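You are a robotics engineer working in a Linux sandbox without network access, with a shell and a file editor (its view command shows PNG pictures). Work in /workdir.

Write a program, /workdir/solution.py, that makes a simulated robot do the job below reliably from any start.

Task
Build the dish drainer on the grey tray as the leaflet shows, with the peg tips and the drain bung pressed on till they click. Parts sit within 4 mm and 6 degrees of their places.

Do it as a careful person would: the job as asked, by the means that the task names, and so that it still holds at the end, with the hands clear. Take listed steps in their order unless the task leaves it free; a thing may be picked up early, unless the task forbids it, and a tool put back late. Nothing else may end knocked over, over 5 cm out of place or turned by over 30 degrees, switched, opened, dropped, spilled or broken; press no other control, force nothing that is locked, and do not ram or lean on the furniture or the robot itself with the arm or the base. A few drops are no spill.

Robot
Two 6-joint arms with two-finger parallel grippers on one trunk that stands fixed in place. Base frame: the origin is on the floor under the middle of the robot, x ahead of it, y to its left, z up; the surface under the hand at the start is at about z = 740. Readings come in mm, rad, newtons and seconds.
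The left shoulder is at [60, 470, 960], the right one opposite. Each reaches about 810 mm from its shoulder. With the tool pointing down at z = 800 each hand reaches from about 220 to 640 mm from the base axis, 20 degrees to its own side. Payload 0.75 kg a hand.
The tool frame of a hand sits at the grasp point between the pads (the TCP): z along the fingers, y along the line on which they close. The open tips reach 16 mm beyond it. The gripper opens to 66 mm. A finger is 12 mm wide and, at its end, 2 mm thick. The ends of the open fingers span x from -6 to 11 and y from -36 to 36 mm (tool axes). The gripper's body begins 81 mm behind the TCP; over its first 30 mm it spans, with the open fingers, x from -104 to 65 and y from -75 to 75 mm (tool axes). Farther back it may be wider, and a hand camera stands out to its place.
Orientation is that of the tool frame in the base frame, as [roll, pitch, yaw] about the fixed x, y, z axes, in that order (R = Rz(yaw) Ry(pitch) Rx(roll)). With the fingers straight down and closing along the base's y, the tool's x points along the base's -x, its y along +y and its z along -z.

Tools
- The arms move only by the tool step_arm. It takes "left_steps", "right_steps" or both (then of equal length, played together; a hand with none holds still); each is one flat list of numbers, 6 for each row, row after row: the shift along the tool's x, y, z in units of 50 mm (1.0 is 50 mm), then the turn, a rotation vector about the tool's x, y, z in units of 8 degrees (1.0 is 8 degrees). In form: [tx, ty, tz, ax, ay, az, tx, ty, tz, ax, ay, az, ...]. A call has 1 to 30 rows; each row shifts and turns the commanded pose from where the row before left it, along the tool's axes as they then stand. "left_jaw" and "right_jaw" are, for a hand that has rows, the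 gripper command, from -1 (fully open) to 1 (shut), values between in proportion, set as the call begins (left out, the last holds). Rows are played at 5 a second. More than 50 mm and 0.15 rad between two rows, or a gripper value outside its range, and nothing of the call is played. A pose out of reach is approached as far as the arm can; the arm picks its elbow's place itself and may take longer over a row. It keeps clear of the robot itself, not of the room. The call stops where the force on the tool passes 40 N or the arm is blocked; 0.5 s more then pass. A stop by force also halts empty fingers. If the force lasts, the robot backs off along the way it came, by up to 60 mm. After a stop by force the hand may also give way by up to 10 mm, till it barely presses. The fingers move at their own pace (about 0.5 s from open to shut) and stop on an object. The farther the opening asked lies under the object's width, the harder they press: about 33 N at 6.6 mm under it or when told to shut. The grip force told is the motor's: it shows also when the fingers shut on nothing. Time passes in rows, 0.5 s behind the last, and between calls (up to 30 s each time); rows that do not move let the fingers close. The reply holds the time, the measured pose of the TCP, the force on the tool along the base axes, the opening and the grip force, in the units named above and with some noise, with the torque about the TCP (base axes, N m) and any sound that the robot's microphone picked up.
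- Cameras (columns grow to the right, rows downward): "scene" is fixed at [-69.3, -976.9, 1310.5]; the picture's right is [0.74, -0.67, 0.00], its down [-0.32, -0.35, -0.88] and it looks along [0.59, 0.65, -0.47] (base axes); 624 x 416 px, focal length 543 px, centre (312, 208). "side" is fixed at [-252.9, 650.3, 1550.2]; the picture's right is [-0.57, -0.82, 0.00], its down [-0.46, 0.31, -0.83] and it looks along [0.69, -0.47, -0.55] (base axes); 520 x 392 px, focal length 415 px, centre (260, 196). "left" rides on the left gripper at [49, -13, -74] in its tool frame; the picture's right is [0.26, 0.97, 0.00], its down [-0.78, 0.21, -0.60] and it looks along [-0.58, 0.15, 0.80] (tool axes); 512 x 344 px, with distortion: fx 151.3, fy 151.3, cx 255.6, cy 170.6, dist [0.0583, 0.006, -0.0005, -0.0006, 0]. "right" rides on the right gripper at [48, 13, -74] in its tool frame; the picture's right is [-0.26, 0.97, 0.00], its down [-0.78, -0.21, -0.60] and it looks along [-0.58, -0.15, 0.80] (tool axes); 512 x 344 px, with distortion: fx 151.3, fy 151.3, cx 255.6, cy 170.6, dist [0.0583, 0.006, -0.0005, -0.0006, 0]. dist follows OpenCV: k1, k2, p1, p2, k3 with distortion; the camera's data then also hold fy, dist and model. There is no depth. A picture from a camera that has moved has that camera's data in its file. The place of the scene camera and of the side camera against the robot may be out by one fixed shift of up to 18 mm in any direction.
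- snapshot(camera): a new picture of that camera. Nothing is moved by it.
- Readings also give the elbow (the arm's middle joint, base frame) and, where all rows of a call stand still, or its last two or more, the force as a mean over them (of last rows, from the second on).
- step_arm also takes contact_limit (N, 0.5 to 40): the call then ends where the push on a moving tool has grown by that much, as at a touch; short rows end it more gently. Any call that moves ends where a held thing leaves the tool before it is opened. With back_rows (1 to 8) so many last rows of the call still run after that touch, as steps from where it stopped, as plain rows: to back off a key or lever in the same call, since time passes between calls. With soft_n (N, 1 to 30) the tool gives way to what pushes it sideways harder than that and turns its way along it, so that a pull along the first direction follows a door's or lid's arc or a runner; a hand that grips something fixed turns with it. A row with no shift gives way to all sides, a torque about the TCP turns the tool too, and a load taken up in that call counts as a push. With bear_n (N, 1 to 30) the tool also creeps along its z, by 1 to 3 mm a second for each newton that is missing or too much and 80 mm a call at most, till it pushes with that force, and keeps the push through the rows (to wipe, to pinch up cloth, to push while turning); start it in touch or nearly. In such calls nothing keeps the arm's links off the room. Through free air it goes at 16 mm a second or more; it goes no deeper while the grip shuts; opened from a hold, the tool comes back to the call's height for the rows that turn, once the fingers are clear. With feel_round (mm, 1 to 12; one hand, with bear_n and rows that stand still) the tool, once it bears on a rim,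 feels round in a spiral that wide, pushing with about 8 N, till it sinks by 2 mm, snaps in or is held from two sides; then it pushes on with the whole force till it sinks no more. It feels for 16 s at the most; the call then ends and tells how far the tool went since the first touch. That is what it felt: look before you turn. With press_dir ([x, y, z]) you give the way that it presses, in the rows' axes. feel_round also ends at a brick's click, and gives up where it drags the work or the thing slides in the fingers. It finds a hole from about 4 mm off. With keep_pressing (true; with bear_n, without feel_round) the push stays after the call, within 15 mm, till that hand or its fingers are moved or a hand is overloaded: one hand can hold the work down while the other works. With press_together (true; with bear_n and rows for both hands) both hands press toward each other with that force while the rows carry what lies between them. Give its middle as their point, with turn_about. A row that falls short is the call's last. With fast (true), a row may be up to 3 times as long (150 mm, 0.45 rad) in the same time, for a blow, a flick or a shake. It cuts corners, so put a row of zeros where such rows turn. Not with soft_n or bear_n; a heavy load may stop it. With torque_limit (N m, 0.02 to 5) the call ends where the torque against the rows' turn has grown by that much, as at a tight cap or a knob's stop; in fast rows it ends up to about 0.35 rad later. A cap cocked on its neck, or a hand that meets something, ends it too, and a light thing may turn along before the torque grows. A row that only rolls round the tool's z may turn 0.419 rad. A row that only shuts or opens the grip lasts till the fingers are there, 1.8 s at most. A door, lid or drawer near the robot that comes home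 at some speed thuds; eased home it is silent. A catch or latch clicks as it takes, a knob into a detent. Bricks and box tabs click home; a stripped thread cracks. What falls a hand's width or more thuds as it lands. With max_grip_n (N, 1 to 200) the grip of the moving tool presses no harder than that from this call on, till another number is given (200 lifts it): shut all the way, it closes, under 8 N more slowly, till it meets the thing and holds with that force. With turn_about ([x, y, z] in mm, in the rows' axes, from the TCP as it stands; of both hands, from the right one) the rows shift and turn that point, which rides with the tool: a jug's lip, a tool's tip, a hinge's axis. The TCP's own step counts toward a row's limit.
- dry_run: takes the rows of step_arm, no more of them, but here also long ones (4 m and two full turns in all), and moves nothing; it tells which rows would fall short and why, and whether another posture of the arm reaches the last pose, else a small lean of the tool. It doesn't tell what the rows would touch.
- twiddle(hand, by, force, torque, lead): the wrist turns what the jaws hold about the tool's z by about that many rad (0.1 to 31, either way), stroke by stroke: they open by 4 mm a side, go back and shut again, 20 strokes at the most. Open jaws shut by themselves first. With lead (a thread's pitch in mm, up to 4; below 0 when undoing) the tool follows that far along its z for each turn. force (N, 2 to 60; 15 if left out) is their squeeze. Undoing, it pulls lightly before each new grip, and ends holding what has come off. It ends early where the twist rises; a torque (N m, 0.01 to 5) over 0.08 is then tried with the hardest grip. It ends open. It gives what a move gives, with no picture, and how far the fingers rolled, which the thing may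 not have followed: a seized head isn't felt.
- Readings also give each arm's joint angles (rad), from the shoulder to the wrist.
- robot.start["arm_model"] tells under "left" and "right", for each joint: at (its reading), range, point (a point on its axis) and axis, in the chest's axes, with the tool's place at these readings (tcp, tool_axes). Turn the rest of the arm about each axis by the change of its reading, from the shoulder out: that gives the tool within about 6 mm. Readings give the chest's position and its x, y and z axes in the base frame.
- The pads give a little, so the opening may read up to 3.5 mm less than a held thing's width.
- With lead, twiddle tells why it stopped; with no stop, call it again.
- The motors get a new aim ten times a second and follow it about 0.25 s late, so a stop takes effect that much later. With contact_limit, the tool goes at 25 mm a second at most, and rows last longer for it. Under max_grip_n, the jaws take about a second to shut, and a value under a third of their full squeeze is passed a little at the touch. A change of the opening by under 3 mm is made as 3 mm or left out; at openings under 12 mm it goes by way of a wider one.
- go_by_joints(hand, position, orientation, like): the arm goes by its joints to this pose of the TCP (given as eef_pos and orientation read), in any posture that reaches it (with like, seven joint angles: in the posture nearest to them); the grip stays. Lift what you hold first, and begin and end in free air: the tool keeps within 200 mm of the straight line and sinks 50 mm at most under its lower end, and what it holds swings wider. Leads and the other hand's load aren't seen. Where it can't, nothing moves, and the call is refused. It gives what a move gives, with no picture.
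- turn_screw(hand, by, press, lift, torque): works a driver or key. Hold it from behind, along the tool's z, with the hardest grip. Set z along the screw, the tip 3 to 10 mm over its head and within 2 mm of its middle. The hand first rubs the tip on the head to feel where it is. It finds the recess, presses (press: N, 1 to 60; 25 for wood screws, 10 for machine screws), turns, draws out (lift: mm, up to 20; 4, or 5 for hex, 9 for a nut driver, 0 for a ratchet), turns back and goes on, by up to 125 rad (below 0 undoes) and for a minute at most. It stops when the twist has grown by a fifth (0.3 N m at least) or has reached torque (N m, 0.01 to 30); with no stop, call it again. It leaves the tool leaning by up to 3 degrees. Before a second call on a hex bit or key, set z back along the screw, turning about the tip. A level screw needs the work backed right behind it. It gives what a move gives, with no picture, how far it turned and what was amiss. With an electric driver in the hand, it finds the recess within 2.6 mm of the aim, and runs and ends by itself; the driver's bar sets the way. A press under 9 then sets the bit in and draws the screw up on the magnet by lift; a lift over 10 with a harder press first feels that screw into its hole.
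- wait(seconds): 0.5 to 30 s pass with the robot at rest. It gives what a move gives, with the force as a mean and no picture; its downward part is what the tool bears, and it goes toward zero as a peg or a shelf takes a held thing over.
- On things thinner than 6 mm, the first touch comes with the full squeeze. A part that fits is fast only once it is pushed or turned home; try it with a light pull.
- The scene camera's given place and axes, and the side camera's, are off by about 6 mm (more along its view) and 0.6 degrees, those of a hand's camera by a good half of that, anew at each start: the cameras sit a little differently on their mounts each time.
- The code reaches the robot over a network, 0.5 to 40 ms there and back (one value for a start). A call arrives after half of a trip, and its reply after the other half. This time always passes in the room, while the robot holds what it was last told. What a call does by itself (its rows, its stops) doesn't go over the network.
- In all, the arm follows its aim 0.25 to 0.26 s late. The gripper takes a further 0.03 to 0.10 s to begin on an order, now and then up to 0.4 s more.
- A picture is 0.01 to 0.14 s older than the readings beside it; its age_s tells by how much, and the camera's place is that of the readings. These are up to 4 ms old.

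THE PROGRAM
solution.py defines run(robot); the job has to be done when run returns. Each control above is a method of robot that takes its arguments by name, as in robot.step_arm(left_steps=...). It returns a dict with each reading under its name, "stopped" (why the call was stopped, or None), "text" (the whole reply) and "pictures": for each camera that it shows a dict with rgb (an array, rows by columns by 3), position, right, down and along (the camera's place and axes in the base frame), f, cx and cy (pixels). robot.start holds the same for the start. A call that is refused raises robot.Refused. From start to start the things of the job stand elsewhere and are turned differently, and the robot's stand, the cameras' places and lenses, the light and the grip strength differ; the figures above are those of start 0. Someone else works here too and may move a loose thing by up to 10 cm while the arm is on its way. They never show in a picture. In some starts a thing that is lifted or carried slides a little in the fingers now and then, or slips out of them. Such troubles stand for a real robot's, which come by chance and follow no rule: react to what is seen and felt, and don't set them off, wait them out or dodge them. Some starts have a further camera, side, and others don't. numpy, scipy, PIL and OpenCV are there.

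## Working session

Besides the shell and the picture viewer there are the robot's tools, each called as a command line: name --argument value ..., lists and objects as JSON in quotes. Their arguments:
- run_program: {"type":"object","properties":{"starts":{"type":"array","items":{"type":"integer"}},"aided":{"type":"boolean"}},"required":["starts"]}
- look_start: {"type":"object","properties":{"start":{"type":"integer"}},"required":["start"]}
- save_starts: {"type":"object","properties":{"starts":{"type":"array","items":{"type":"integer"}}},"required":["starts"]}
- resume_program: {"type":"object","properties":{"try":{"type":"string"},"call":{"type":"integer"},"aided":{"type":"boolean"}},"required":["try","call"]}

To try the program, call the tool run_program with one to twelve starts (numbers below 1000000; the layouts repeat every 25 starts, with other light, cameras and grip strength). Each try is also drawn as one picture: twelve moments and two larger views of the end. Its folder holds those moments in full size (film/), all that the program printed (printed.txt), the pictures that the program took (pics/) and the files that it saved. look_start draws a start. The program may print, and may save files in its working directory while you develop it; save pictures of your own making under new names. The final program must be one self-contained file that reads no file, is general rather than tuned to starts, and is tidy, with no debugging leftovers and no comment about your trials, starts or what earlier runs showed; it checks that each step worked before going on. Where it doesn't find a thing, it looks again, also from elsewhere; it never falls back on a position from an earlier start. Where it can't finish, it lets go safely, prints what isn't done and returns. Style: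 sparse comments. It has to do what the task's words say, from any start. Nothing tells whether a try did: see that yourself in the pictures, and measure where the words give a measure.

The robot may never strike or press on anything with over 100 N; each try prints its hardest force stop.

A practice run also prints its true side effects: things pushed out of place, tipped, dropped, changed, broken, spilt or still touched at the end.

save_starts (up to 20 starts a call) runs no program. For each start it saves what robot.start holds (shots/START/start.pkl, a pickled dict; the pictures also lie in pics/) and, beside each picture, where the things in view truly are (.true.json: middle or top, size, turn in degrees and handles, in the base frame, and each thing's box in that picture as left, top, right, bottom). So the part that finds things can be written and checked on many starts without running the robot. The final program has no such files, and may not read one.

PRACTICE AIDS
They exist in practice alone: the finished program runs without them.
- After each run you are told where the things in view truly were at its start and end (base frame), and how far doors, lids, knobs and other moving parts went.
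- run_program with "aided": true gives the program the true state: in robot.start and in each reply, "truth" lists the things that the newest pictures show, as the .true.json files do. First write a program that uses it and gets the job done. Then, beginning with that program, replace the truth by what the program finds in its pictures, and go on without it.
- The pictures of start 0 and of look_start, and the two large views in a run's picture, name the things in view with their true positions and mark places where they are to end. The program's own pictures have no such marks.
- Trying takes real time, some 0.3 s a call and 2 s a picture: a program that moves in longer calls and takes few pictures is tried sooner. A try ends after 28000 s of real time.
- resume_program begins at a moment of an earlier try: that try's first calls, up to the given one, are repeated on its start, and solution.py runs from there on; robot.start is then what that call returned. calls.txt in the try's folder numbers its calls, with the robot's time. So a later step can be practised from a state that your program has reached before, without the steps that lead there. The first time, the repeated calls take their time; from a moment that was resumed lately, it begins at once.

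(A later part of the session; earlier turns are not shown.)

run_program --starts '[200,202,203,205,207,211,212,215,216,218,219,223]' --aided true

```text
start 200: the program ran to its end; ended at 876 s after 360 calls; force stops 0; side effects: none; picture: runs/021_start200/film.png
truly, at the start (base frame, mm): drainer tray middle [470.0, -260.0, 761.0], turned -90.0 degrees; hoop rail middle [470.0, -465.0, 761.0], turned 0.0 degrees; hoop rail middle [470.0, -521.0, 761.0], turned 0.0 degrees; peg rail middle [470.0, -579.0, 762.0], turned 0.0 degrees; plate hoop middle [556.0, 135.0, 800.0], turned -90.0 degrees; plate hoop middle [556.0, 101.0, 800.0], turned -90.0 degrees; plate hoop middle [556.0, 67.0, 800.0], turned -90.0 degrees; plate hoop middle [556.0, 33.0, 800.0], turned -90.0 degrees; plate hoop middle [556.0, -1.0, 800.0], turned -90.0 degrees; plate hoop middle [556.0, -35.0, 800.0], turned -90.0 degrees; glass peg middle [430.0, 115.0, 813.0], turned -90.0 degrees; glass peg middle [430.0, 50.0, 813.0], turned -90.0 degrees; glass peg middle [430.0, -15.0, 813.0], turned -90.0 degrees; cutlery cup middle [625.0, -664.0, 786.0], turned 60.0 degrees; lift out strainer middle [482.0, -671.0, 795.0], turned 29.0 degrees; peg tip middle [384.0, -56.0, 759.0], turned -99.0 degrees
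truly, at the end (base frame, mm): drainer tray middle [467.0, -256.0, 761.0], turned -90.0 degrees; hoop rail middle [391.0, -220.0, 766.0], turned 90.0 degrees; hoop rail middle [487.0, -220.0, 766.0], turned 90.0 degrees; peg rail middle [546.0, -256.0, 767.0], turned -90.0 degrees; plate hoop middle [556.0, 135.0, 800.0], turned -90.0 degrees; plate hoop middle [556.0, 101.0, 800.0], turned -90.0 degrees; plate hoop middle [556.0, 67.0, 800.0], turned -90.0 degrees; plate hoop middle [465.0, -186.0, 808.0], turned -30.0 degrees; plate hoop middle [439.0, -171.0, 801.0], turned -90.0 degrees; plate hoop middle [438.0, -133.0, 801.0], turned -90.0 degrees; glass peg middle [430.0, 115.0, 813.0], turned -90.0 degrees; glass peg middle [430.0, 50.0, 813.0], turned -90.0 degrees; glass peg middle [430.0, -15.0, 813.0], turned -90.0 degrees; cutlery cup middle [625.0, -664.0, 786.0], turned 60.0 degrees; lift out strainer middle [482.0, -671.0, 795.0], turned 29.0 degrees; peg tip middle [384.0, -56.0, 759.0], turned -99.0 degrees
stopped early
done 5 setbacks 2 calls 360 cpu 799 wall 3001

start 202: the program ran to its end; ended at 1209 s after 571 calls; force stops 0; side effects: none; picture: runs/021_start202/film.png
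truly, at the start (base frame, mm): drainer tray middle [462.0, -255.0, 761.0], turned -92.0 degrees; hoop rail middle [456.0, -460.0, 761.0], turned -2.0 degrees; hoop rail middle [415.0, -519.0, 761.0], turned -4.0 degrees; peg rail middle [453.0, -574.0, 762.0], turned -2.0 degrees; plate hoop middle [559.0, 137.0, 800.0], turned -92.0 degrees; plate hoop middle [558.0, 103.0, 800.0], turned -92.0 degrees; plate hoop middle [557.0, 69.0, 800.0], turned -92.0 degrees; plate hoop middle [556.0, 35.0, 800.0], turned -92.0 degrees; plate hoop middle [555.0, 1.0, 800.0], turned -92.0 degrees; plate hoop middle [554.0, -33.0, 800.0], turned -92.0 degrees; glass peg middle [433.0, 121.0, 813.0], turned -92.0 degrees; glass peg middle [431.0, 56.0, 813.0], turned -92.0 degrees; glass peg middle [429.0, -9.0, 813.0], turned -92.0 degrees; cutlery cup middle [566.0, -656.0, 786.0], turned -65.0 degrees; lift out strainer middle [474.0, -654.0, 795.0], turned 42.0 degrees; peg tip middle [313.0, 44.0, 759.0], turned -59.0 degrees
truly, at the end (base frame, mm): drainer tray middle [461.0, -255.0, 761.0], turned -92.0 degrees; hoop rail middle [386.0, -216.0, 766.0], turned 88.0 degrees; hoop rail middle [482.0, -219.0, 766.0], turned 88.0 degrees; peg rail middle [541.0, -257.0, 767.0], turned 88.0 degrees; plate hoop middle [432.0, -271.0, 801.0], turned 88.0 degrees; plate hoop middle [568.0, 45.0, 775.0], turned 77.0 degrees; plate hoop middle [433.0, -235.0, 801.0], turned -92.0 degrees; plate hoop middle [435.0, -200.0, 801.0], turned -92.0 degrees; plate hoop middle [435.0, -166.0, 801.0], turned -92.0 degrees; plate hoop middle [436.0, -132.0, 801.0], turned -92.0 degrees; glass peg middle [432.0, 121.0, 813.0], turned -92.0 degrees; glass peg middle [430.0, 56.0, 813.0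], turned -92.0 degrees; glass peg middle [429.0, -9.0, 813.0], turned -92.0 degrees; cutlery cup middle [566.0, -656.0, 786.0], turned -65.0 degrees; lift out strainer middle [474.0, -654.0, 795.0], turned 42.0 degrees; peg tip middle [313.0, 44.0, 759.0], turned -59.0 degrees
stopped early
done 8 setbacks 6 calls 571 cpu 410 wall 2558

start 203: the program ran to its end; ended at 1092 s after 519 calls; force stops 0; side effects: none; picture: runs/021_start203/film.png
truly, at the start (base frame, mm): drainer tray middle [470.0, -260.0, 761.0], turned -90.0 degrees; hoop rail middle [470.0, -465.0, 761.0], turned 0.0 degrees; hoop rail middle [470.0, -521.0, 761.0], turned 0.0 degrees; peg rail middle [507.0, -582.0, 762.0], turned -8.0 degrees; plate hoop middle [556.0, 135.0, 800.0], turned -90.0 degrees; plate hoop middle [556.0, 101.0, 800.0], turned -90.0 degrees; plate hoop middle [556.0, 67.0, 800.0], turned -90.0 degrees; plate hoop middle [556.0, 33.0, 800.0], turned -90.0 degrees; plate hoop middle [556.0, -1.0, 800.0], turned -90.0 degrees; plate hoop middle [556.0, -35.0, 800.0], turned -90.0 degrees; glass peg middle [430.0, 115.0, 813.0], turned -90.0 degrees; glass peg middle [430.0, 50.0, 813.0], turned -90.0 degrees; glass peg middle [430.0, -15.0, 813.0], turned -90.0 degrees; cutlery cup middle [604.0, -665.0, 786.0], turned -123.0 degrees; lift out strainer middle [369.0, -673.0, 795.0], turned -138.0 degrees; peg tip middle [290.0, -125.0, 749.0], turned -84.0 degrees
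truly, at the end (base frame, mm): drainer tray middle [471.0, -260.0, 761.0], turned -90.0 degrees; hoop rail middle [394.0, -223.0, 766.0], turned 90.0 degrees; hoop rail middle [490.0, -223.0, 766.0], turned 90.0 degrees; peg rail middle [551.0, -259.0, 767.0], turned 90.0 degrees; plate hoop middle [442.0, -276.0, 801.0], turned 90.0 degrees; plate hoop middle [442.0, -240.0, 801.0], turned 90.0 degrees; plate hoop middle [442.0, -206.0, 801.0], turned 90.0 degrees; plate hoop middle [442.0, -171.0, 801.0], turned -90.0 degrees; plate hoop middle [554.0, -1.0, 775.0], turned -175.0 degrees; plate hoop middle [442.0, -140.0, 801.0], turned -90.0 degrees; glass peg middle [429.0, 116.0, 813.0], turned -90.0 degrees; glass peg middle [429.0, 51.0, 813.0], turned -90.0 degrees; glass peg middle [430.0, -14.0, 813.0], turned -90.0 degrees; cutlery cup middle [604.0, -665.0, 786.0], turned -123.0 degrees; lift out strainer middle [434.0, -631.0, 795.0], turned -142.0 degrees; peg tip middle [290.0, -125.0, 749.0], turned -84.0 degrees
stopped early
done 8 setbacks 5 calls 519 cpu 386 wall 2453

start 205: the program ran to its end; ended at 1107 s after 645 calls; force stops 0; side effects: drainer hoop1 is still touched; picture: runs/021_start205/film.png
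truly, at the start (base frame, mm): drainer tray middle [470.0, -260.0, 761.0], turned -90.0 degrees; hoop rail middle [470.0, -465.0, 761.0], turned 0.0 degrees; hoop rail middle [470.0, -521.0, 761.0], turned 0.0 degrees; peg rail middle [470.0, -579.0, 762.0], turned 0.0 degrees; plate hoop middle [556.0, 135.0, 800.0], turned -90.0 degrees; plate hoop middle [556.0, 101.0, 800.0], turned -90.0 degrees; plate hoop middle [556.0, 67.0, 800.0], turned -90.0 degrees; plate hoop middle [556.0, 33.0, 800.0], turned -90.0 degrees; plate hoop middle [556.0, -1.0, 800.0], turned -90.0 degrees; plate hoop middle [556.0, -35.0, 800.0], turned -90.0 degrees; glass peg middle [430.0, 115.0, 813.0], turned -90.0 degrees; glass peg middle [430.0, 50.0, 813.0], turned -90.0 degrees; glass peg middle [430.0, -15.0, 813.0], turned -90.0 degrees; cutlery cup middle [451.0, -661.0, 786.0], turned -110.0 degrees; lift out strainer middle [341.0, -671.0, 795.0], turned -12.0 degrees; peg tip middle [340.0, 89.0, 759.0], turned 26.0 degrees
truly, at the end (base frame, mm): drainer tray middle [470.0, -260.0, 761.0], turned -90.0 degrees; hoop rail middle [393.0, -224.0, 766.0], turned 90.0 degrees; hoop rail middle [489.0, -223.0, 766.0], turned 90.0 degrees; peg rail middle [551.0, -260.0, 767.0], turned 90.0 degrees; plate hoop middle [556.0, 135.0, 800.0], turned -90.0 degrees; plate hoop middle [328.0, -27.0, 911.0], turned 107.0 degrees; plate hoop middle [441.0, -206.0, 801.0], turned 90.0 degrees; plate hoop middle [441.0, -175.0, 801.0], turned -90.0 degrees; plate hoop middle [442.0, -139.0, 801.0], turned -89.0 degrees; plate hoop middle [535.0, -47.0, 775.0], turned -87.0 degrees; glass peg middle [430.0, 115.0, 813.0], turned -90.0 degrees; glass peg middle [430.0, 50.0, 813.0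], turned -90.0 degrees; glass peg middle [430.0, -15.0, 813.0], turned -90.0 degrees; cutlery cup middle [451.0, -661.0, 786.0], turned -110.0 degrees; lift out strainer middle [341.0, -671.0, 795.0], turned -12.0 degrees; peg tip middle [340.0, 89.0, 759.0], turned 27.0 degrees
stopped early
done 6 setbacks 4 calls 645 cpu 351 wall 2515

start 207: the program ran to its end; ended at 1496 s after 662 calls; force stops 0; side effects: none; picture: runs/021_start207/film.png
truly, at the start (base frame, mm): drainer tray middle [470.0, -260.0, 761.0], turned -90.0 degrees; hoop rail middle [516.0, -471.0, 761.0], turned 176.0 degrees; hoop rail middle [470.0, -521.0, 761.0], turned 0.0 degrees; peg rail middle [470.0, -579.0, 762.0], turned 0.0 degrees; plate hoop middle [556.0, 135.0, 800.0], turned -90.0 degrees; plate hoop middle [556.0, 101.0, 800.0], turned -90.0 degrees; plate hoop middle [556.0, 67.0, 800.0], turned -90.0 degrees; plate hoop middle [556.0, 33.0, 800.0], turned -90.0 degrees; plate hoop middle [556.0, -1.0, 800.0], turned -90.0 degrees; plate hoop middle [556.0, -35.0, 800.0], turned -90.0 degrees; glass peg middle [430.0, 115.0, 813.0], turned -90.0 degrees; glass peg middle [430.0, 50.0, 813.0], turned -90.0 degrees; glass peg middle [430.0, -15.0, 813.0], turned -90.0 degrees; cutlery cup middle [656.0, -667.0, 781.0], turned 138.0 degrees; lift out strainer middle [470.0, -655.0, 795.0], turned -90.0 degrees; peg tip middle [347.0, -72.0, 759.0], turned 89.0 degrees
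truly, at the end (base frame, mm): drainer tray middle [470.0, -260.0, 761.0], turned -90.0 degrees; hoop rail middle [393.0, -224.0, 766.0], turned -90.0 degrees; hoop rail middle [489.0, -223.0, 766.0], turned 90.0 degrees; peg rail middle [550.0, -259.0, 767.0], turned -90.0 degrees; plate hoop middle [441.0, -242.0, 801.0], turned 90.0 degrees; plate hoop middle [441.0, -205.0, 801.0], turned 91.0 degrees; plate hoop middle [442.0, -173.0, 801.0], turned 91.0 degrees; plate hoop middle [332.0, 143.0, 749.0], turned -71.0 degrees; plate hoop middle [337.0, 150.0, 754.0], turned 111.0 degrees; plate hoop middle [442.0, -139.0, 801.0], turned -90.0 degrees; glass peg middle [429.0, 115.0, 813.0], turned -90.0 degrees; glass peg middle [429.0, 50.0, 813.0], turned -90.0 degrees; glass peg middle [429.0, -15.0, 813.0], turned -90.0 degrees; cutlery cup middle [657.0, -667.0, 781.0], turned 138.0 degrees; lift out strainer middle [470.0, -655.0, 795.0], turned -90.0 degrees; peg tip middle [347.0, -72.0, 759.0], turned 89.0 degrees
stopped early
done 7 setbacks 9 calls 662 cpu 685 wall 3078

start 211: the program ran to its end; ended at 1135 s after 581 calls; force stops 0; side effects: none; picture: runs/021_start211/film.png
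truly, at the start (base frame, mm): drainer tray middle [530.0, -156.0, 761.0], turned 179.0 degrees; hoop rail middle [546.0, -320.0, 761.0], turned 2.0 degrees; hoop rail middle [548.0, -376.0, 761.0], turned 2.0 degrees; peg rail middle [550.0, -434.0, 762.0], turned 2.0 degrees; plate hoop middle [609.0, 282.0, 800.0], turned -88.0 degrees; plate hoop middle [610.0, 249.0, 800.0], turned -88.0 degrees; plate hoop middle [612.0, 215.0, 800.0], turned -88.0 degrees; plate hoop middle [613.0, 181.0, 800.0], turned -88.0 degrees; plate hoop middle [614.0, 147.0, 800.0], turned -88.0 degrees; plate hoop middle [616.0, 113.0, 800.0], turned -88.0 degrees; glass peg middle [484.0, 258.0, 813.0], turned -88.0 degrees; glass peg middle [486.0, 193.0, 813.0], turned -88.0 degrees; glass peg middle [489.0, 128.0, 813.0], turned -88.0 degrees; cutlery cup middle [593.0, -523.0, 786.0], turned 22.0 degrees; lift out strainer middle [399.0, -510.0, 795.0], turned 106.0 degrees; peg tip middle [373.0, 10.0, 759.0], turned 17.0 degrees
truly, at the end (base frame, mm): drainer tray middle [530.0, -156.0, 761.0], turned 179.0 degrees; hoop rail middle [565.0, -176.0, 766.0], turned -2.0 degrees; hoop rail middle [567.0, -81.0, 766.0], turned -2.0 degrees; peg rail middle [529.0, -235.0, 767.0], turned -1.0 degrees; plate hoop middle [515.0, -127.0, 801.0], turned 179.0 degrees; plate hoop middle [549.0, -129.0, 801.0], turned -1.0 degrees; plate hoop middle [583.0, -130.0, 801.0], turned -1.0 degrees; plate hoop middle [617.0, -129.0, 801.0], turned -1.0 degrees; plate hoop middle [651.0, -130.0, 801.0], turned 179.0 degrees; plate hoop middle [559.0, 36.0, 753.0], turned 62.0 degrees; glass peg middle [483.0, 258.0, 813.0], turned -88.0 degrees; glass peg middle [485.0, 193.0, 813.0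], turned -88.0 degrees; glass peg middle [488.0, 128.0, 813.0], turned -87.0 degrees; cutlery cup middle [593.0, -523.0, 786.0], turned 22.0 degrees; lift out strainer middle [399.0, -510.0, 795.0], turned 106.0 degrees; peg tip middle [373.0, 10.0, 759.0], turned 17.0 degrees
stopped early
done 8 setbacks 4 calls 581 cpu 353 wall 2426

start 212: the program ran to its end; ended at 1095 s after 536 calls; force stops 0; side effects: none; picture: runs/021_start212/film.png
truly, at the start (base frame, mm): drainer tray middle [417.0, -268.0, 761.0], turned -90.0 degrees; hoop rail middle [417.0, -473.0, 761.0], turned 0.0 degrees; hoop rail middle [417.0, -529.0, 761.0], turned 0.0 degrees; peg rail middle [417.0, -587.0, 762.0], turned 0.0 degrees; plate hoop middle [503.0, 127.0, 800.0], turned -90.0 degrees; plate hoop middle [503.0, 93.0, 800.0], turned -90.0 degrees; plate hoop middle [503.0, 59.0, 800.0], turned -90.0 degrees; plate hoop middle [503.0, 25.0, 800.0], turned -90.0 degrees; plate hoop middle [503.0, -9.0, 800.0], turned -90.0 degrees; plate hoop middle [503.0, -43.0, 800.0], turned -90.0 degrees; glass peg middle [377.0, 107.0, 813.0], turned -90.0 degrees; glass peg middle [377.0, 42.0, 813.0], turned -90.0 degrees; glass peg middle [377.0, -23.0, 813.0], turned -90.0 degrees; cutlery cup middle [517.0, -663.0, 786.0], turned -90.0 degrees; lift out strainer middle [269.0, -357.0, 795.0], turned 1.0 degrees; peg tip middle [265.0, -69.0, 759.0], turned -54.0 degrees
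truly, at the end (base frame, mm): drainer tray middle [417.0, -266.0, 761.0], turned -90.0 degrees; hoop rail middle [340.0, -229.0, 766.0], turned 90.0 degrees; hoop rail middle [436.0, -229.0, 766.0], turned 90.0 degrees; peg rail middle [497.0, -265.0, 767.0], turned 90.0 degrees; plate hoop middle [388.0, -280.0, 801.0], turned -90.0 degrees; plate hoop middle [388.0, -244.0, 801.0], turned -90.0 degrees; plate hoop middle [388.0, -212.0, 801.0], turned -90.0 degrees; plate hoop middle [495.0, 11.0, 775.0], turned 69.0 degrees; plate hoop middle [388.0, -178.0, 801.0], turned -90.0 degrees; plate hoop middle [389.0, -143.0, 801.0], turned 90.0 degrees; glass peg middle [376.0, 107.0, 813.0], turned -90.0 degrees; glass peg middle [376.0, 42.0, 813.0], turned -90.0 degrees; glass peg middle [376.0, -23.0, 813.0], turned -90.0 degrees; cutlery cup middle [517.0, -663.0, 786.0], turned -90.0 degrees; lift out strainer middle [269.0, -357.0, 795.0], turned 1.0 degrees; peg tip middle [265.0, -69.0, 759.0], turned -54.0 degrees
stopped early
done 8 setbacks 4 calls 536 cpu 381 wall 2403

start 215: the program ran to its end; ended at 1118 s after 492 calls; force stops 0; side effects: none; picture: runs/021_start215/film.png
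truly, at the start (base frame, mm): drainer tray middle [454.0, -310.0, 761.0], turned -90.0 degrees; hoop rail middle [454.0, -515.0, 761.0], turned 0.0 degrees; hoop rail middle [454.0, -571.0, 761.0], turned 0.0 degrees; peg rail middle [454.0, -629.0, 762.0], turned 0.0 degrees; plate hoop middle [539.0, 85.0, 800.0], turned -90.0 degrees; plate hoop middle [539.0, 51.0, 800.0], turned -90.0 degrees; plate hoop middle [539.0, 17.0, 800.0], turned -90.0 degrees; plate hoop middle [539.0, -17.0, 800.0], turned -90.0 degrees; plate hoop middle [539.0, -51.0, 800.0], turned -90.0 degrees; plate hoop middle [539.0, -85.0, 800.0], turned -90.0 degrees; glass peg middle [413.0, 65.0, 813.0], turned -90.0 degrees; glass peg middle [413.0, 0.0, 813.0], turned -90.0 degrees; glass peg middle [413.0, -65.0, 813.0], turned -90.0 degrees; cutlery cup middle [588.0, -702.0, 786.0], turned -3.0 degrees; lift out strainer middle [454.0, -705.0, 795.0], turned -90.0 degrees; peg tip middle [350.0, -36.0, 759.0], turned 137.0 degrees
truly, at the end (base frame, mm): drainer tray middle [454.0, -309.0, 761.0], turned -90.0 degrees; hoop rail middle [377.0, -272.0, 766.0], turned 90.0 degrees; hoop rail middle [473.0, -272.0, 766.0], turned 90.0 degrees; peg rail middle [534.0, -309.0, 767.0], turned 90.0 degrees; plate hoop middle [424.0, -323.0, 801.0], turned -90.0 degrees; plate hoop middle [425.0, -289.0, 801.0], turned -90.0 degrees; plate hoop middle [425.0, -257.0, 801.0], turned -90.0 degrees; plate hoop middle [425.0, -221.0, 801.0], turned -90.0 degrees; plate hoop middle [522.0, -58.0, 775.0], turned -155.0 degrees; plate hoop middle [425.0, -187.0, 801.0], turned -90.0 degrees; glass peg middle [413.0, 66.0, 813.0], turned -90.0 degrees; glass peg middle [413.0, 1.0, 813.0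], turned -90.0 degrees; glass peg middle [413.0, -65.0, 813.0], turned -90.0 degrees; cutlery cup middle [588.0, -702.0, 786.0], turned -3.0 degrees; lift out strainer middle [454.0, -705.0, 795.0], turned -90.0 degrees; peg tip middle [350.0, -36.0, 759.0], turned 137.0 degrees
stopped early
done 8 setbacks 6 calls 492 cpu 419 wall 2541

start 216: the program ran to its end; ended at 1141 s after 545 calls; force stops 0; side effects: none; picture: runs/021_start216/film.png
truly, at the start (base frame, mm): drainer tray middle [437.0, -270.0, 761.0], turned -87.0 degrees; hoop rail middle [410.0, -468.0, 761.0], turned -1.0 degrees; hoop rail middle [410.0, -524.0, 761.0], turned -1.0 degrees; peg rail middle [409.0, -582.0, 762.0], turned -1.0 degrees; plate hoop middle [504.0, 131.0, 800.0], turned -91.0 degrees; plate hoop middle [504.0, 97.0, 800.0], turned -91.0 degrees; plate hoop middle [503.0, 63.0, 800.0], turned -91.0 degrees; plate hoop middle [503.0, 29.0, 800.0], turned -91.0 degrees; plate hoop middle [502.0, -5.0, 800.0], turned -91.0 degrees; plate hoop middle [502.0, -39.0, 800.0], turned -91.0 degrees; glass peg middle [378.0, 112.0, 813.0], turned -91.0 degrees; glass peg middle [377.0, 47.0, 813.0], turned -91.0 degrees; glass peg middle [376.0, -18.0, 813.0], turned -91.0 degrees; cutlery cup middle [588.0, -664.0, 783.0], turned 77.0 degrees; lift out strainer middle [483.0, -654.0, 795.0], turned -80.0 degrees; peg tip middle [277.0, -174.0, 759.0], turned 4.0 degrees
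truly, at the end (base frame, mm): drainer tray middle [436.0, -269.0, 761.0], turned -86.0 degrees; hoop rail middle [358.0, -237.0, 766.0], turned 94.0 degrees; hoop rail middle [454.0, -231.0, 766.0], turned 94.0 degrees; peg rail middle [515.0, -265.0, 767.0], turned 93.0 degrees; plate hoop middle [504.0, 131.0, 800.0], turned -91.0 degrees; plate hoop middle [504.0, 97.0, 800.0], turned -91.0 degrees; plate hoop middle [503.0, 63.0, 800.0], turned -91.0 degrees; plate hoop middle [382.0, -239.0, 771.0], turned -19.0 degrees; plate hoop middle [403.0, -181.0, 801.0], turned -86.0 degrees; plate hoop middle [401.0, -147.0, 801.0], turned 94.0 degrees; glass peg middle [378.0, 112.0, 813.0], turned -91.0 degrees; glass peg middle [377.0, 47.0, 813.0], turned -91.0 degrees; glass peg middle [376.0, -18.0, 813.0], turned -91.0 degrees; cutlery cup middle [588.0, -664.0, 783.0], turned 77.0 degrees; lift out strainer middle [483.0, -654.0, 795.0], turned -80.0 degrees; peg tip middle [277.0, -173.0, 759.0], turned 4.0 degrees
stopped early
done 5 setbacks 3 calls 545 cpu 393 wall 2475

start 218: the program ran to its end; ended at 956 s after 365 calls; force stops 0; side effects: none; picture: runs/021_start218/film.png
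truly, at the start (base frame, mm): drainer tray middle [437.0, -250.0, 761.0], turned 89.0 degrees; hoop rail middle [470.0, -465.0, 761.0], turned 0.0 degrees; hoop rail middle [470.0, -521.0, 761.0], turned 0.0 degrees; peg rail middle [470.0, -579.0, 762.0], turned 0.0 degrees; plate hoop middle [556.0, 135.0, 800.0], turned -90.0 degrees; plate hoop middle [556.0, 101.0, 800.0], turned -90.0 degrees; plate hoop middle [556.0, 67.0, 800.0], turned -90.0 degrees; plate hoop middle [556.0, 33.0, 800.0], turned -90.0 degrees; plate hoop middle [556.0, -1.0, 800.0], turned -90.0 degrees; plate hoop middle [556.0, -35.0, 800.0], turned -90.0 degrees; glass peg middle [430.0, 115.0, 813.0], turned -90.0 degrees; glass peg middle [430.0, 50.0, 813.0], turned -90.0 degrees; glass peg middle [430.0, -15.0, 813.0], turned -90.0 degrees; cutlery cup middle [601.0, -659.0, 786.0], turned 77.0 degrees; lift out strainer middle [381.0, -640.0, 795.0], turned -154.0 degrees; peg tip middle [293.0, 89.0, 749.0], turned 90.0 degrees
truly, at the end (base frame, mm): drainer tray middle [437.0, -250.0, 761.0], turned 89.0 degrees; hoop rail middle [416.0, -285.0, 766.0], turned 89.0 degrees; hoop rail middle [512.0, -287.0, 766.0], turned 89.0 degrees; peg rail middle [357.0, -248.0, 767.0], turned 89.0 degrees; plate hoop middle [556.0, 135.0, 800.0], turned -90.0 degrees; plate hoop middle [556.0, 101.0, 800.0], turned -90.0 degrees; plate hoop middle [556.0, 67.0, 800.0], turned -90.0 degrees; plate hoop middle [556.0, 33.0, 800.0], turned -90.0 degrees; plate hoop middle [458.0, -216.0, 817.0], turned -113.0 degrees; plate hoop middle [466.0, -198.0, 801.0], turned -91.0 degrees; glass peg middle [430.0, 115.0, 813.0], turned -90.0 degrees; glass peg middle [430.0, 50.0, 813.0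], turned -90.0 degrees; glass peg middle [430.0, -15.0, 813.0], turned -90.0 degrees; cutlery cup middle [601.0, -659.0, 786.0], turned 77.0 degrees; lift out strainer middle [381.0, -640.0, 795.0], turned -154.0 degrees; peg tip middle [293.0, 89.0, 749.0], turned 90.0 degrees
stopped early
done 4 setbacks 2 calls 365 cpu 848 wall 3032

start 219: the program ran to its end; ended at 852 s after 451 calls; force stops 0; side effects: none; picture: runs/021_start219/film.png
truly, at the start (base frame, mm): drainer tray middle [465.0, -61.0, 761.0], turned 3.0 degrees; hoop rail middle [470.0, -315.0, 761.0], turned 0.0 degrees; hoop rail middle [397.0, -249.0, 761.0], turned 180.0 degrees; peg rail middle [470.0, -429.0, 762.0], turned 0.0 degrees; plate hoop middle [556.0, 285.0, 800.0], turned -90.0 degrees; plate hoop middle [556.0, 251.0, 800.0], turned -90.0 degrees; plate hoop middle [556.0, 217.0, 800.0], turned -90.0 degrees; plate hoop middle [556.0, 183.0, 800.0], turned -90.0 degrees; plate hoop middle [556.0, 149.0, 800.0], turned -90.0 degrees; plate hoop middle [556.0, 115.0, 800.0], turned -90.0 degrees; glass peg middle [430.0, 265.0, 813.0], turned -90.0 degrees; glass peg middle [430.0, 200.0, 813.0], turned -90.0 degrees; glass peg middle [430.0, 135.0, 813.0], turned -90.0 degrees; cutlery cup middle [319.0, -498.0, 786.0], turned 56.0 degrees; lift out strainer middle [502.0, -491.0, 795.0], turned -166.0 degrees; peg tip middle [325.0, 262.0, 759.0], turned 52.0 degrees
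truly, at the end (base frame, mm): drainer tray middle [462.0, -62.0, 761.0], turned 3.0 degrees; hoop rail middle [425.0, -45.0, 766.0], turned -177.0 degrees; hoop rail middle [430.0, -140.0, 766.0], turned -177.0 degrees; peg rail middle [458.0, 19.0, 767.0], turned 3.0 degrees; plate hoop middle [557.0, 286.0, 800.0], turned -90.0 degrees; plate hoop middle [557.0, 252.0, 800.0], turned -90.0 degrees; plate hoop middle [557.0, 220.0, 800.0], turned -90.0 degrees; plate hoop middle [557.0, 184.0, 800.0], turned -90.0 degrees; plate hoop middle [514.0, -87.0, 801.0], turned 3.0 degrees; plate hoop middle [365.0, 18.0, 775.0], turned 152.0 degrees; glass peg middle [431.0, 267.0, 813.0], turned -90.0 degrees; glass peg middle [431.0, 201.0, 813.0], turned -90.0 degrees; glass peg middle [431.0, 137.0, 813.0], turned -90.0 degrees; cutlery cup middle [319.0, -498.0, 786.0], turned 56.0 degrees; lift out strainer middle [502.0, -491.0, 795.0], turned -166.0 degrees; peg tip middle [325.0, 262.0, 759.0], turned 52.0 degrees
stopped early
done 4 setbacks 2 calls 451 cpu 428 wall 2435

start 223: the program ran to its end; ended at 1121 s after 555 calls; force stops 0; side effects: none; picture: runs/021_start223/film.png
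truly, at the start (base frame, mm): drainer tray middle [513.0, -181.0, 761.0], turned 90.0 degrees; hoop rail middle [520.0, -365.0, 761.0], turned 0.0 degrees; hoop rail middle [520.0, -421.0, 761.0], turned 0.0 degrees; peg rail middle [520.0, -479.0, 762.0], turned 0.0 degrees; plate hoop middle [606.0, 235.0, 800.0], turned -90.0 degrees; plate hoop middle [606.0, 201.0, 800.0], turned -90.0 degrees; plate hoop middle [606.0, 167.0, 800.0], turned -90.0 degrees; plate hoop middle [606.0, 133.0, 800.0], turned -90.0 degrees; plate hoop middle [606.0, 99.0, 800.0], turned -90.0 degrees; plate hoop middle [606.0, 65.0, 800.0], turned -90.0 degrees; glass peg middle [480.0, 215.0, 813.0], turned -90.0 degrees; glass peg middle [480.0, 150.0, 813.0], turned -90.0 degrees; glass peg middle [480.0, 85.0, 813.0], turned -90.0 degrees; cutlery cup middle [620.0, -555.0, 786.0], turned -90.0 degrees; lift out strainer middle [419.0, -558.0, 795.0], turned 76.0 degrees; peg tip middle [412.0, 31.0, 759.0], turned -91.0 degrees
truly, at the end (base frame, mm): drainer tray middle [511.0, -179.0, 761.0], turned 89.0 degrees; hoop rail middle [490.0, -214.0, 766.0], turned -91.0 degrees; hoop rail middle [586.0, -215.0, 766.0], turned -91.0 degrees; peg rail middle [431.0, -177.0, 767.0], turned 89.0 degrees; plate hoop middle [536.0, -265.0, 801.0], turned 89.0 degrees; plate hoop middle [537.0, -232.0, 801.0], turned 89.0 degrees; plate hoop middle [537.0, -198.0, 801.0], turned 89.0 degrees; plate hoop middle [538.0, -164.0, 801.0], turned 89.0 degrees; plate hoop middle [538.0, -127.0, 801.0], turned 89.0 degrees; plate hoop middle [534.0, 58.0, 775.0], turned -96.0 degrees; glass peg middle [480.0, 218.0, 813.0], turned -90.0 degrees; glass peg middle [480.0, 153.0, 813.0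], turned -90.0 degrees; glass peg middle [479.0, 88.0, 813.0], turned -90.0 degrees; cutlery cup middle [620.0, -555.0, 786.0], turned -90.0 degrees; lift out strainer middle [419.0, -558.0, 795.0], turned 76.0 degrees; peg tip middle [412.0, 31.0, 759.0], turned -91.0 degrees
stopped early
done 8 setbacks 4 calls 555 cpu 364 wall 2456
```

```bash
cd /workdir; python dev/d1.py 021
```

```text
runs/021_start200
204 DROP 7 [ 443. -168.  941.] cpu 103
  222 find hoop 7 1.05 s0.14 v7 [ 442. -168.  802.] tilt 0 nz 0.00 err [2. 1. 1.] 0
  222 plan hoop right 8 [563.  31. 850.]  
239 DROP 8 [ 464. -177.  938.] cpu 131
  258 find hoop 8 0.43 s0.17 v7 [ 300. -127.  830.] tilt 92 nz 0.86 err [-138.    6.   29.] 4
  269 find hoop 8 0.23 s0.09 v12 [ 399. -166.  800.] tilt 85 nz 0.63 err [-40.   5.  -1.] 4
  269 find hoop 8 0.52 s0.21 v12 [ 467. -189.  800.] tilt 60 nz 0.77 err [ 2. -3. -8.] 49
  280 find hoop 8 0.53 s0.21 v17 [ 467. -185.  809.] tilt 46 nz 0.58 err [2. 1. 1.] 49
  280 find hoop 8 0.48 s0.19 v17 [ 466. -185.  809.] tilt 47 nz 0.59 err [1. 1. 1.] 49
  292 find hoop 8 0.56 s0.23 v22 [ 466. -187.  810.] tilt 50 nz 0.61 err [ 1. -1.  2.] 49
  327 find hoop 8 0.39 s0.16 v38 [ 738. -283.  783.] tilt 151 nz 0.48 err [251. -63.  17.] 0
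  337 find hoop 8 0.39 s0.16 v43 [ 736. -283.  782.] tilt 148 nz 0.53 err [249. -63.  16.] 0
  337 find hoop 8 0.39 s0.15 v43 [ 736. -283.  782.] tilt 149 nz 0.52 err [249. -63.  16.] 0
  348 find hoop 8 0.42 s0.17 v48 [ 737. -283.  781.] tilt 146 nz 0.55 err [250. -63.  15.] 0
  348 find hoop 8 0.54 s0.22 v48 [ 467. -187.  810.] tilt 52 nz 0.62 err [ 2. -1.  2.] 49
  360 find hoop 8 0.69 s0.28 v53 [ 469. -185.  809.] tilt 48 nz 0.59 err [4. 1. 1.] 49
  360 plan hoop right 18 [ 431. -199.  844.]  
runs/021_start202
272 DROP 9 [555.  66. 940.] cpu 147
  290 find hoop 9 1.07 s0.25 v7 [562.  66. 803.] tilt 3 nz 0.06 err [ 5. -1.  3.] 4
  290 plan hoop left 15 [542.  69. 851.] pass 
  322 plan hoop right 8 [352.  -9. 934.]  
  373 released
  373 plan hoop left 12 [518. 104. 845.] pass 
389 DROP 10 [569.  96. 873.] cpu 194
  407 find hoop 10 0.80 s0.43 v7 [574.  43. 780.] tilt 90 nz 1.00 err [ 6. -2.  5.] 90
  419 find hoop 10 0.80 s0.53 v12 [573.  44. 780.] tilt 90 nz 1.00 err [ 5. -1.  5.] 90
  419 plan hoop left 13 [515. 142. 819.] pass 
  454 plan hoop right 3 [ 408.   24. 1036.]  
  479 released
  479 !! no hoop can be brought there
  497 find hoop 10 0.80 s0.41 v7 [574.  43. 780.] tilt 90 nz 1.00 err [ 6. -2.  5.] 90
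  509 find hoop 10 0.80 s0.51 v12 [573.  44. 780.] tilt 90 nz 1.00 err [ 5. -1.  5.] 90
  509 !! no hoop can be brought there
  527 find hoop 10 0.80 s0.41 v7 [571.  44. 780.] tilt 90 nz 1.00 err [ 3. -1.  5.] 90
  539 find hoop 10 0.80 s0.46 v12 [574.  44. 780.] tilt 90 nz 1.00 err [ 6. -1.  5.] 90
  539 !! no hoop can be brought there
  558 find hoop 10 0.80 s0.48 v7 [573.  45. 780.] tilt 90 nz 1.00 err [5. 0. 5.] 90
  571 find hoop 10 0.80 s0.54 v12 [575.  44. 780.] tilt 90 nz 1.00 err [ 7. -1.  5.] 90
  571 !! no hoop can be brought there
runs/021_start203
208 DROP 7 [555. -21. 854.] cpu 123
  227 find hoop 7 0.80 s0.34 v7 [559.  -6. 776.] tilt 90 nz 1.00 err [ 4. -4.  1.] 90
  239 find hoop 7 0.80 s0.46 v12 [559.  -6. 776.] tilt 90 nz 1.00 err [ 4. -4.  1.] 90
  239 plan hoop right 8 [558.  26. 849.]  
  274 released
  274 plan hoop left 11 [515.  64. 842.] pass 
  304 plan hoop right 3 [316.  -8. 951.]  
  324 released
  324 plan hoop left 10 [515.  98. 842.] pass 
  354 plan hoop right 3 [316.  -7. 949.]  
  376 released
  376 plan hoop left 10 [510. 132. 817.] pass 
  406 plan hoop right 3 [ 321.   27. 1012.]  
  429 released
  429 !! no hoop can be brought there
  446 find hoop 7 0.80 s0.53 v7 [559.  -5. 776.] tilt 90 nz 1.00 err [ 5. -4.  1.] 90
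  458 find hoop 7 0.80 s0.62 v12 [559.  -5. 776.] tilt 90 nz 1.00 err [ 5. -4.  1.] 90
  458 !! no hoop can be brought there
  476 find hoop 7 0.80 s0.48 v7 [559.  -5. 776.] tilt 90 nz 1.00 err [ 5. -4.  1.] 90
  488 find hoop 7 0.80 s0.57 v12 [560.  -5. 776.] tilt 90 nz 1.00 err [ 6. -4.  1.] 90
  488 !! no hoop can be brought there
  507 find hoop 7 0.80 s0.51 v7 [558.  -6. 776.] tilt 90 nz 1.00 err [ 4. -5.  1.] 90
  519 find hoop 7 0.80 s0.62 v12 [559.  -5. 776.] tilt 90 nz 1.00 err [ 5. -4.  1.] 90
  519 !! no hoop can be brought there
runs/021_start205
171 DROP 6 [535. -58. 855.] cpu 115
  192 find hoop 6 0.80 s0.51 v7 [535. -47. 776.] tilt 90 nz 1.00 err [ 0. -0.  1.] 90
  204 find hoop 6 0.80 s0.59 v12 [534. -48. 775.] tilt 90 nz 1.00 err [-1. -1.  0.] 90
  204 plan hoop right 7 [554.  -6. 848.]  
  325 !! the hoop did not go in
  329 plan hoop right 18 [ 445. -146.  903.]  
  420 !! the hoop did not go in
  424 plan hoop right 23 [ 447. -146.  903.] pass 
  447 plan hoop left 7 [318. -38. 932.] pass 
  464 plan hoop right 2 [362.  28. 955.]  
  485 released
  485 plan hoop right 7 [554.  29. 847.]  
  499 !! the hoop is not where it was
  517 find hoop 6 0.80 s0.54 v7 [533. -48. 774.] tilt 90 nz 1.00 err [-2. -1. -1.] 90
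  529 find hoop 6 0.80 s0.62 v12 [535. -47. 774.] tilt 90 nz 1.00 err [ 0. -0. -1.] 90
  529 plan hoop right 4 [539. -89. 915.]  
  551 released
  551 plan hoop left 11 [510.  68. 840.] pass 
  583 plan hoop right 4 [317.  -8. 952.]  
  613 released
  613 plan hoop left 11 [510. 102. 840.] pass 
  645 plan hoop right 4 [317.  -6. 953.]  
runs/021_start207
207 DROP 7 [561.  -5. 838.] cpu 118
  225 find hoop 7 0.44 s0.18 v7 [556.  20. 814.] tilt 33 nz 0.54 err [2. 3. 2.] 31
  237 find hoop 7 0.80 s0.33 v12 [557.  20. 814.] tilt 31 nz 0.52 err [3. 3. 2.] 31
  237 plan hoop left 16 [554.  44. 857.] pass 
  270 !! the grip missed the hoop
  276 plan hoop left 14 [339.  29. 998.] pass 
  292 !! the grip missed the hoop
  298 plan hoop left 13 [ 327.   24. 1000.] pass 
  317 !! the grip missed the hoop
  329 plan hoop right 12 [567.  33. 848.]  
  332 !! the hoop is not where it was
  350 find hoop 7 0.80 s0.34 v7 [343. 153. 751.] tilt 93 nz 0.99 err [ 6.  3. -3.] 96
  361 find hoop 7 0.80 s0.38 v12 [343. 152. 751.] tilt 92 nz 1.00 err [ 6.  2. -3.] 96
  361 plan hoop left 15 [516.  71. 842.] pass 
  382 !! the holder is not where it was
  391 find holder 5 1.08 s0.38 v3 [519.  55. 762.] tilt 0 nz 0.00
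  391 plan hoop left 11 [ 296.  472. 1058.] pass 
  399 !! the holder is not where it was
  408 find holder 5 1.32 s0.38 v3 [519.  55. 762.] tilt 0 nz 0.00
  408 plan hoop left 11 [ 298.  470. 1057.] pass 
  426 plan hoop right 9 [341.  29. 954.]  
  452 released
  452 plan hoop left 11 [516. 106. 842.] pass 
  472 !! the holder is not where it was
  481 find holder 5 1.59 s0.38 v3 [520.  55. 762.] tilt 0 nz 0.00
  481 plan hoop left 9 [ 298.  471. 1057.] pass 
  500 plan hoop right 3 [324.  -7. 951.]  
  520 released
  520 plan hoop left 10 [510. 139. 817.] pass 
  549 plan hoop right 3 [ 320.   28. 1010.]  
  568 released
  568 plan hoop right 8 [567.  33. 848.]  
  572 !! the hoop is not where it was
  591 find hoop 8 0.25 s0.10 v7 [374.  65. 783.] tilt 91 nz 0.89 err [ 42. -78.  34.] 90
  627 find hoop 8 0.51 s0.20 v23 [ 443. -722.  871.] tilt 113 nz 0.86 err [   2. -480.   70.] 3
  637 find hoop 8 0.18 s0.07 v28 [ 477. -736.  863.] tilt 93 nz 0.87 err [  36. -494.   62.] 3
  637 find hoop 8 0.50 s0.20 v28 [338. 144. 751.] tilt 80 nz 0.98 err [ 1. -6. -3.] 96
  649 find hoop 8 0.63 s0.25 v33 [340. 142. 752.] tilt 83 nz 0.99 err [ 8. -1.  3.] 90
  649 find hoop 8 0.62 s0.25 v33 [339. 145. 750.] tilt 96 nz 0.99 err [ 2. -5. -4.] 96
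  662 find hoop 8 0.80 s0.32 v38 [338. 145. 749.] tilt 90 nz 0.99 err [ 6.  2. -0.] 90
  662 plan hoop left 15 [292. 146. 761.] pass 
runs/021_start211
176 DROP 6 [524.  25. 893.] cpu 109
  193 find hoop 6 0.80 s0.53 v7 [555.  35. 754.] tilt 90 nz 1.00 err [-4. -1.  1.] 90
  205 find hoop 6 0.80 s0.64 v12 [555.  34. 753.] tilt 90 nz 1.00 err [-4. -2.  0.] 90
  205 plan hoop left 18 [565. 143. 842.] pass 
  238 plan hoop right 10 [ 345.  -26. 1019.]  
  260 released
  260 plan hoop left 13 [563. 177. 840.] pass 
  290 plan hoop right 6 [317. -10. 946.]  
  314 released
  314 plan hoop left 11 [556. 210. 816.] pass 
  347 plan hoop right 4 [ 323.   26. 1011.]  
  367 released
  367 plan hoop left 13 [560. 245. 840.] pass 
  397 plan hoop right 6 [321.  -8. 950.]  
  431 released
  431 plan hoop left 11 [552. 282. 814.] pass 
  463 plan hoop right 1 [359. -22. 961.]  
  518 released
  518 !! no hoop can be brought there
  537 find hoop 6 0.80 s0.60 v7 [555.  34. 751.] tilt 90 nz 1.00 err [-4. -2. -2.] 90
  549 find hoop 6 0.80 s0.67 v12 [555.  33. 751.] tilt 90 nz 1.00 err [-4. -3. -2.] 90
  549 !! no hoop can be brought there
  568 find hoop 6 0.80 s0.58 v7 [555.  34. 751.] tilt 90 nz 1.00 err [-4. -2. -2.] 90
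  581 find hoop 6 0.80 s0.66 v12 [556.  33. 751.] tilt 90 nz 1.00 err [-3. -3. -2.] 90
  581 !! no hoop can be brought there
runs/021_start212
175 DROP 6 [451. -84. 872.] cpu 98
  196 find hoop 6 0.80 s0.33 v7 [ 450. -120.  778.] tilt 81 nz 0.98 err [-2.  5.  2.] 82
  207 find hoop 6 0.80 s0.37 v12 [ 449. -119.  778.] tilt 81 nz 0.98 err [-3.  6.  2.] 82
  207 plan hoop right 16 [ 398. -132.  781.] pass 
  240 plan hoop left 4 [ 320.   74. 1024.]  
  259 released
  259 plan hoop right 4 [507.  -7. 850.]  
  305 released
  305 plan hoop right 5 [507.  27. 849.]  
324 DROP 8 [493. -36. 886.] cpu 181
  342 find hoop 8 0.80 s0.43 v7 [493.  15. 776.] tilt 90 nz 1.00 err [-3.  4.  1.] 90
  354 find hoop 8 0.80 s0.62 v12 [492.  16. 776.] tilt 90 nz 1.00 err [-4.  5.  1.] 90
  354 plan hoop right 8 [497.  60. 849.]  
  384 released
  384 plan hoop right 10 [497.  94. 848.]  
  422 released
  422 plan hoop left 11 [481. 138. 847.] pass 
  454 plan hoop right 3 [ 351.  -14. 1010.]  
  476 released
  476 !! no hoop can be brought there
  494 find hoop 8 0.80 s0.59 v7 [492.  14. 776.] tilt 90 nz 1.00 err [-3.  3.  1.] 90
  506 find hoop 8 0.80 s0.68 v12 [492.  14. 776.] tilt 90 nz 1.00 err [-3.  3.  1.] 90
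  506 !! no hoop can be brought there
  524 find hoop 8 0.80 s0.57 v7 [492.  14. 776.] tilt 90 nz 1.00 err [-3.  3.  1.] 90
  536 find hoop 8 0.80 s0.63 v12 [492.  15. 776.] tilt 90 nz 1.00 err [-3.  4.  1.] 90
  536 plan hoop left 19 [473.  57. 791.] pass 
runs/021_start215
192 DROP 7 [527. -90. 868.] cpu 113
  210 find hoop 7 0.80 s0.48 v7 [524. -55. 775.] tilt 90 nz 1.00 err [2. 4. 0.] 90
  222 find hoop 7 0.80 s0.55 v12 [524. -55. 775.] tilt 90 nz 1.00 err [2. 4. 0.] 90
  222 plan hoop right 5 [548. -16. 848.]  
  256 released
  256 plan hoop right 7 [557.  17. 847.]  
  290 released
  290 plan hoop right 9 [547.  51. 847.]  
  325 released
  325 plan hoop left 11 [522.  95. 846.] pass 
  352 plan hoop right 3 [ 351.  -14. 1011.]  
  371 released
  371 !! no hoop can be brought there
  389 find hoop 7 0.80 s0.49 v7 [522. -54. 775.] tilt 90 nz 1.00 err [ 0.  4. -0.] 90
  401 find hoop 7 0.80 s0.59 v12 [525. -55. 774.] tilt 90 nz 1.00 err [ 3.  3. -1.] 90
  401 !! no hoop can be brought there
  419 find hoop 7 0.80 s0.48 v7 [523. -53. 774.] tilt 90 nz 1.00 err [ 1.  5. -1.] 90
  431 find hoop 7 0.80 s0.54 v12 [524. -54. 774.] tilt 90 nz 1.00 err [ 2.  4. -1.] 90
  431 !! no hoop can be brought there
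  450 find hoop 7 0.80 s0.46 v7 [522. -52. 774.] tilt 90 nz 1.00 err [ 0.  6. -1.] 90
  462 find hoop 7 0.80 s0.51 v12 [523. -52. 774.] tilt 90 nz 1.00 err [ 1.  6. -1.] 90
  462 !! no hoop can be brought there
  480 find hoop 7 0.80 s0.48 v7 [522. -54. 774.] tilt 90 nz 1.00 err [-0.  4. -1.] 90
  492 find hoop 7 0.80 s0.52 v12 [524. -55. 774.] tilt 90 nz 1.00 err [ 2.  3. -1.] 90
  492 !! no hoop can be brought there
runs/021_start216
211 DROP 6 [461. -94. 896.] cpu 121
  229 find hoop 6 0.80 s0.36 v7 [ 460. -126.  778.] tilt 81 nz 0.98 err [ 3. -1.  2.] 82
  240 find hoop 6 0.80 s0.40 v12 [ 461. -124.  777.] tilt 80 nz 0.98 err [4. 1. 1.] 82
  240 plan hoop right 15 [ 484. -166.  792.] pass 
  273 plan hoop left 8 [357.   3. 996.]  
  298 released
  298 plan hoop right 4 [502.  -7. 850.]  
314 DROP 7 [498. -25. 850.] cpu 192
  333 find hoop 7 0.80 s0.34 v7 [501. -77. 778.] tilt 98 nz 0.99 err [ 4.  2. -1.] 96
  345 find hoop 7 0.80 s0.46 v12 [500. -77. 778.] tilt 98 nz 0.99 err [ 3.  2. -1.] 96
  345 plan hoop right 28 [ 485. -122.  788.] pass 
  377 plan hoop left 14 [349.   8. 947.] pass 
  395 plan hoop right 10 [356. -69. 926.]  
  416 released
  416 plan hoop right 5 [503.  27. 850.]  
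432 DROP 8 [ 448. -169.  932.] cpu 270
  452 find hoop 8 0.41 s0.17 v7 [ 443. -162.  799.] tilt 30 nz 0.50 err [-1. -3. -1.] 14
  463 find hoop 8 0.68 s0.27 v12 [ 447. -157.  799.] tilt 23 nz 0.39 err [ 3.  2. -1.] 14
  463 plan hoop right 5 [ 463. -141.  845.]  
  518 released
  534 find hoop 8 0.78 s0.31 v7 [ 387. -239.  772.] tilt 90 nz 0.97 err [ 5. -0.  1.] 90
  545 find hoop 8 0.80 s0.39 v12 [ 387. -239.  772.] tilt 90 nz 0.97 err [5. 0. 1.] 90
  545 plan hoop right 32 [ 420. -211.  778.] pass 
runs/021_start218
167 DROP 6 [ 538. -105.  891.] cpu 134
  187 find hoop 6 0.53 s0.21 v7 [ 535. -120.  796.] tilt 28 nz 0.46 err [ 4. -3. -0.] 22
  197 find hoop 6 0.77 s0.31 v12 [ 535. -119.  797.] tilt 25 nz 0.41 err [ 4. -2.  1.] 22
  197 plan hoop right 3 [ 535. -138.  842.]  
  229 released
  229 plan hoop right 5 [558.  -5. 851.]  
248 DROP 7 [ 467. -235.  848.] cpu 194
  264 find hoop 7 0.32 s0.13 v7 [ 459. -221.  822.] tilt 38 nz 0.54 err [ 1. -5.  5.] 50
  278 find hoop 7 0.62 s0.25 v12 [ 462. -216.  820.] tilt 48 nz 0.72 err [4. 0. 3.] 50
  278 find hoop 7 0.55 s0.22 v12 [ 462. -216.  820.] tilt 49 nz 0.73 err [4. 0. 3.] 50
  289 find hoop 7 0.65 s0.26 v17 [ 462. -218.  820.] tilt 51 nz 0.74 err [ 4. -2.  3.] 50
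  289 find hoop 7 0.62 s0.25 v17 [ 462. -218.  819.] tilt 49 nz 0.73 err [ 4. -2.  2.] 50
  299 find hoop 7 0.63 s0.25 v22 [ 462. -217.  819.] tilt 52 nz 0.75 err [ 4. -1.  2.] 50
  333 find hoop 7 0.39 s0.15 v38 [ 682. -275.  796.] tilt 101 nz 0.00 err [170.  12.  30.] 0
  343 find hoop 7 0.26 s0.10 v43 [ 683. -281.  774.] tilt 29 nz 0.48 err [171.   6.   8.] 0
  343 find hoop 7 0.34 s0.14 v43 [ 463. -221.  807.] tilt 49 nz 0.74 err [  5.  -5. -10.] 50
  355 find hoop 7 0.65 s0.26 v48 [ 463. -218.  819.] tilt 51 nz 0.74 err [ 5. -2.  2.] 50
  355 find hoop 7 0.40 s0.16 v48 [ 462. -215.  818.] tilt 43 nz 0.67 err [4. 1. 1.] 50
  365 find hoop 7 0.67 s0.27 v53 [ 462. -218.  820.] tilt 50 nz 0.73 err [ 4. -2.  3.] 50
  365 plan hoop right 6 [ 445. -178.  849.]  
runs/021_start219
305 DROP 6 [561. 103. 866.] cpu 209
  322 find hoop 6 0.21 s0.08 v7 [783.  83. 756.] tilt 103 nz 0.97 err [227. -47. -53.] 22
  356 find hoop 6 0.40 s0.16 v23 [ 437. -608.  866.] tilt 97 nz 0.85 err [   7. -468.  100.] 0
  366 find hoop 6 0.13 s0.05 v28 [ 447. -753.  846.] tilt 89 nz 1.00 err [  17. -613.   80.] 0
  366 find hoop 6 0.23 s0.09 v28 [739. -59. 768.] tilt 100 nz 0.90 err [ 183. -189.  -41.] 22
  366 plan hoop left 13 [517. 143. 842.] pass 
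  398 plan hoop right 6 [320.  -7. 947.]  
  451 released
  451 plan hoop left 12 [517. 178. 842.] pass 
runs/021_start223
184 DROP 6 [596.  61. 924.] cpu 122
  202 find hoop 6 0.80 s0.37 v7 [525.  52. 777.] tilt 90 nz 1.00 err [-10.  -4.   2.] 90
  214 find hoop 6 0.80 s0.50 v12 [526.  52. 776.] tilt 90 nz 1.00 err [-9. -4.  1.] 90
  214 plan hoop left 13 [551.  96. 842.] pass 
  248 plan hoop right 5 [312.  -8. 947.]  
  278 released
  278 plan hoop left 11 [552. 132. 842.] pass 
  308 plan hoop right 3 [315.  -7. 949.]  
  333 released
  333 plan hoop left 10 [547. 166. 818.] pass 
  364 plan hoop right 3 [ 319.   24. 1010.]  
  390 released
  390 plan hoop left 11 [553. 200. 842.] pass 
  420 plan hoop right 3 [314.  -8. 950.]  
  439 released
  439 plan hoop left 10 [547. 233. 818.] pass 
  467 plan hoop right 3 [ 320.   24. 1013.]  
  493 released
  493 !! no hoop can be brought there
  512 find hoop 6 0.80 s0.48 v7 [526.  54. 775.] tilt 90 nz 1.00 err [-8. -4.  0.] 90
  524 find hoop 6 0.80 s0.56 v12 [526.  54. 775.] tilt 90 nz 1.00 err [-8. -4.  0.] 90
  524 !! no hoop can be brought there
  543 find hoop 6 0.80 s0.43 v7 [526.  54. 775.] tilt 90 nz 1.00 err [-8. -4.  0.] 90
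  555 find hoop 6 0.80 s0.54 v12 [525.  54. 775.] tilt 90 nz 1.00 err [-9. -4.  0.] 90
  555 !! no hoop can be brought there
```

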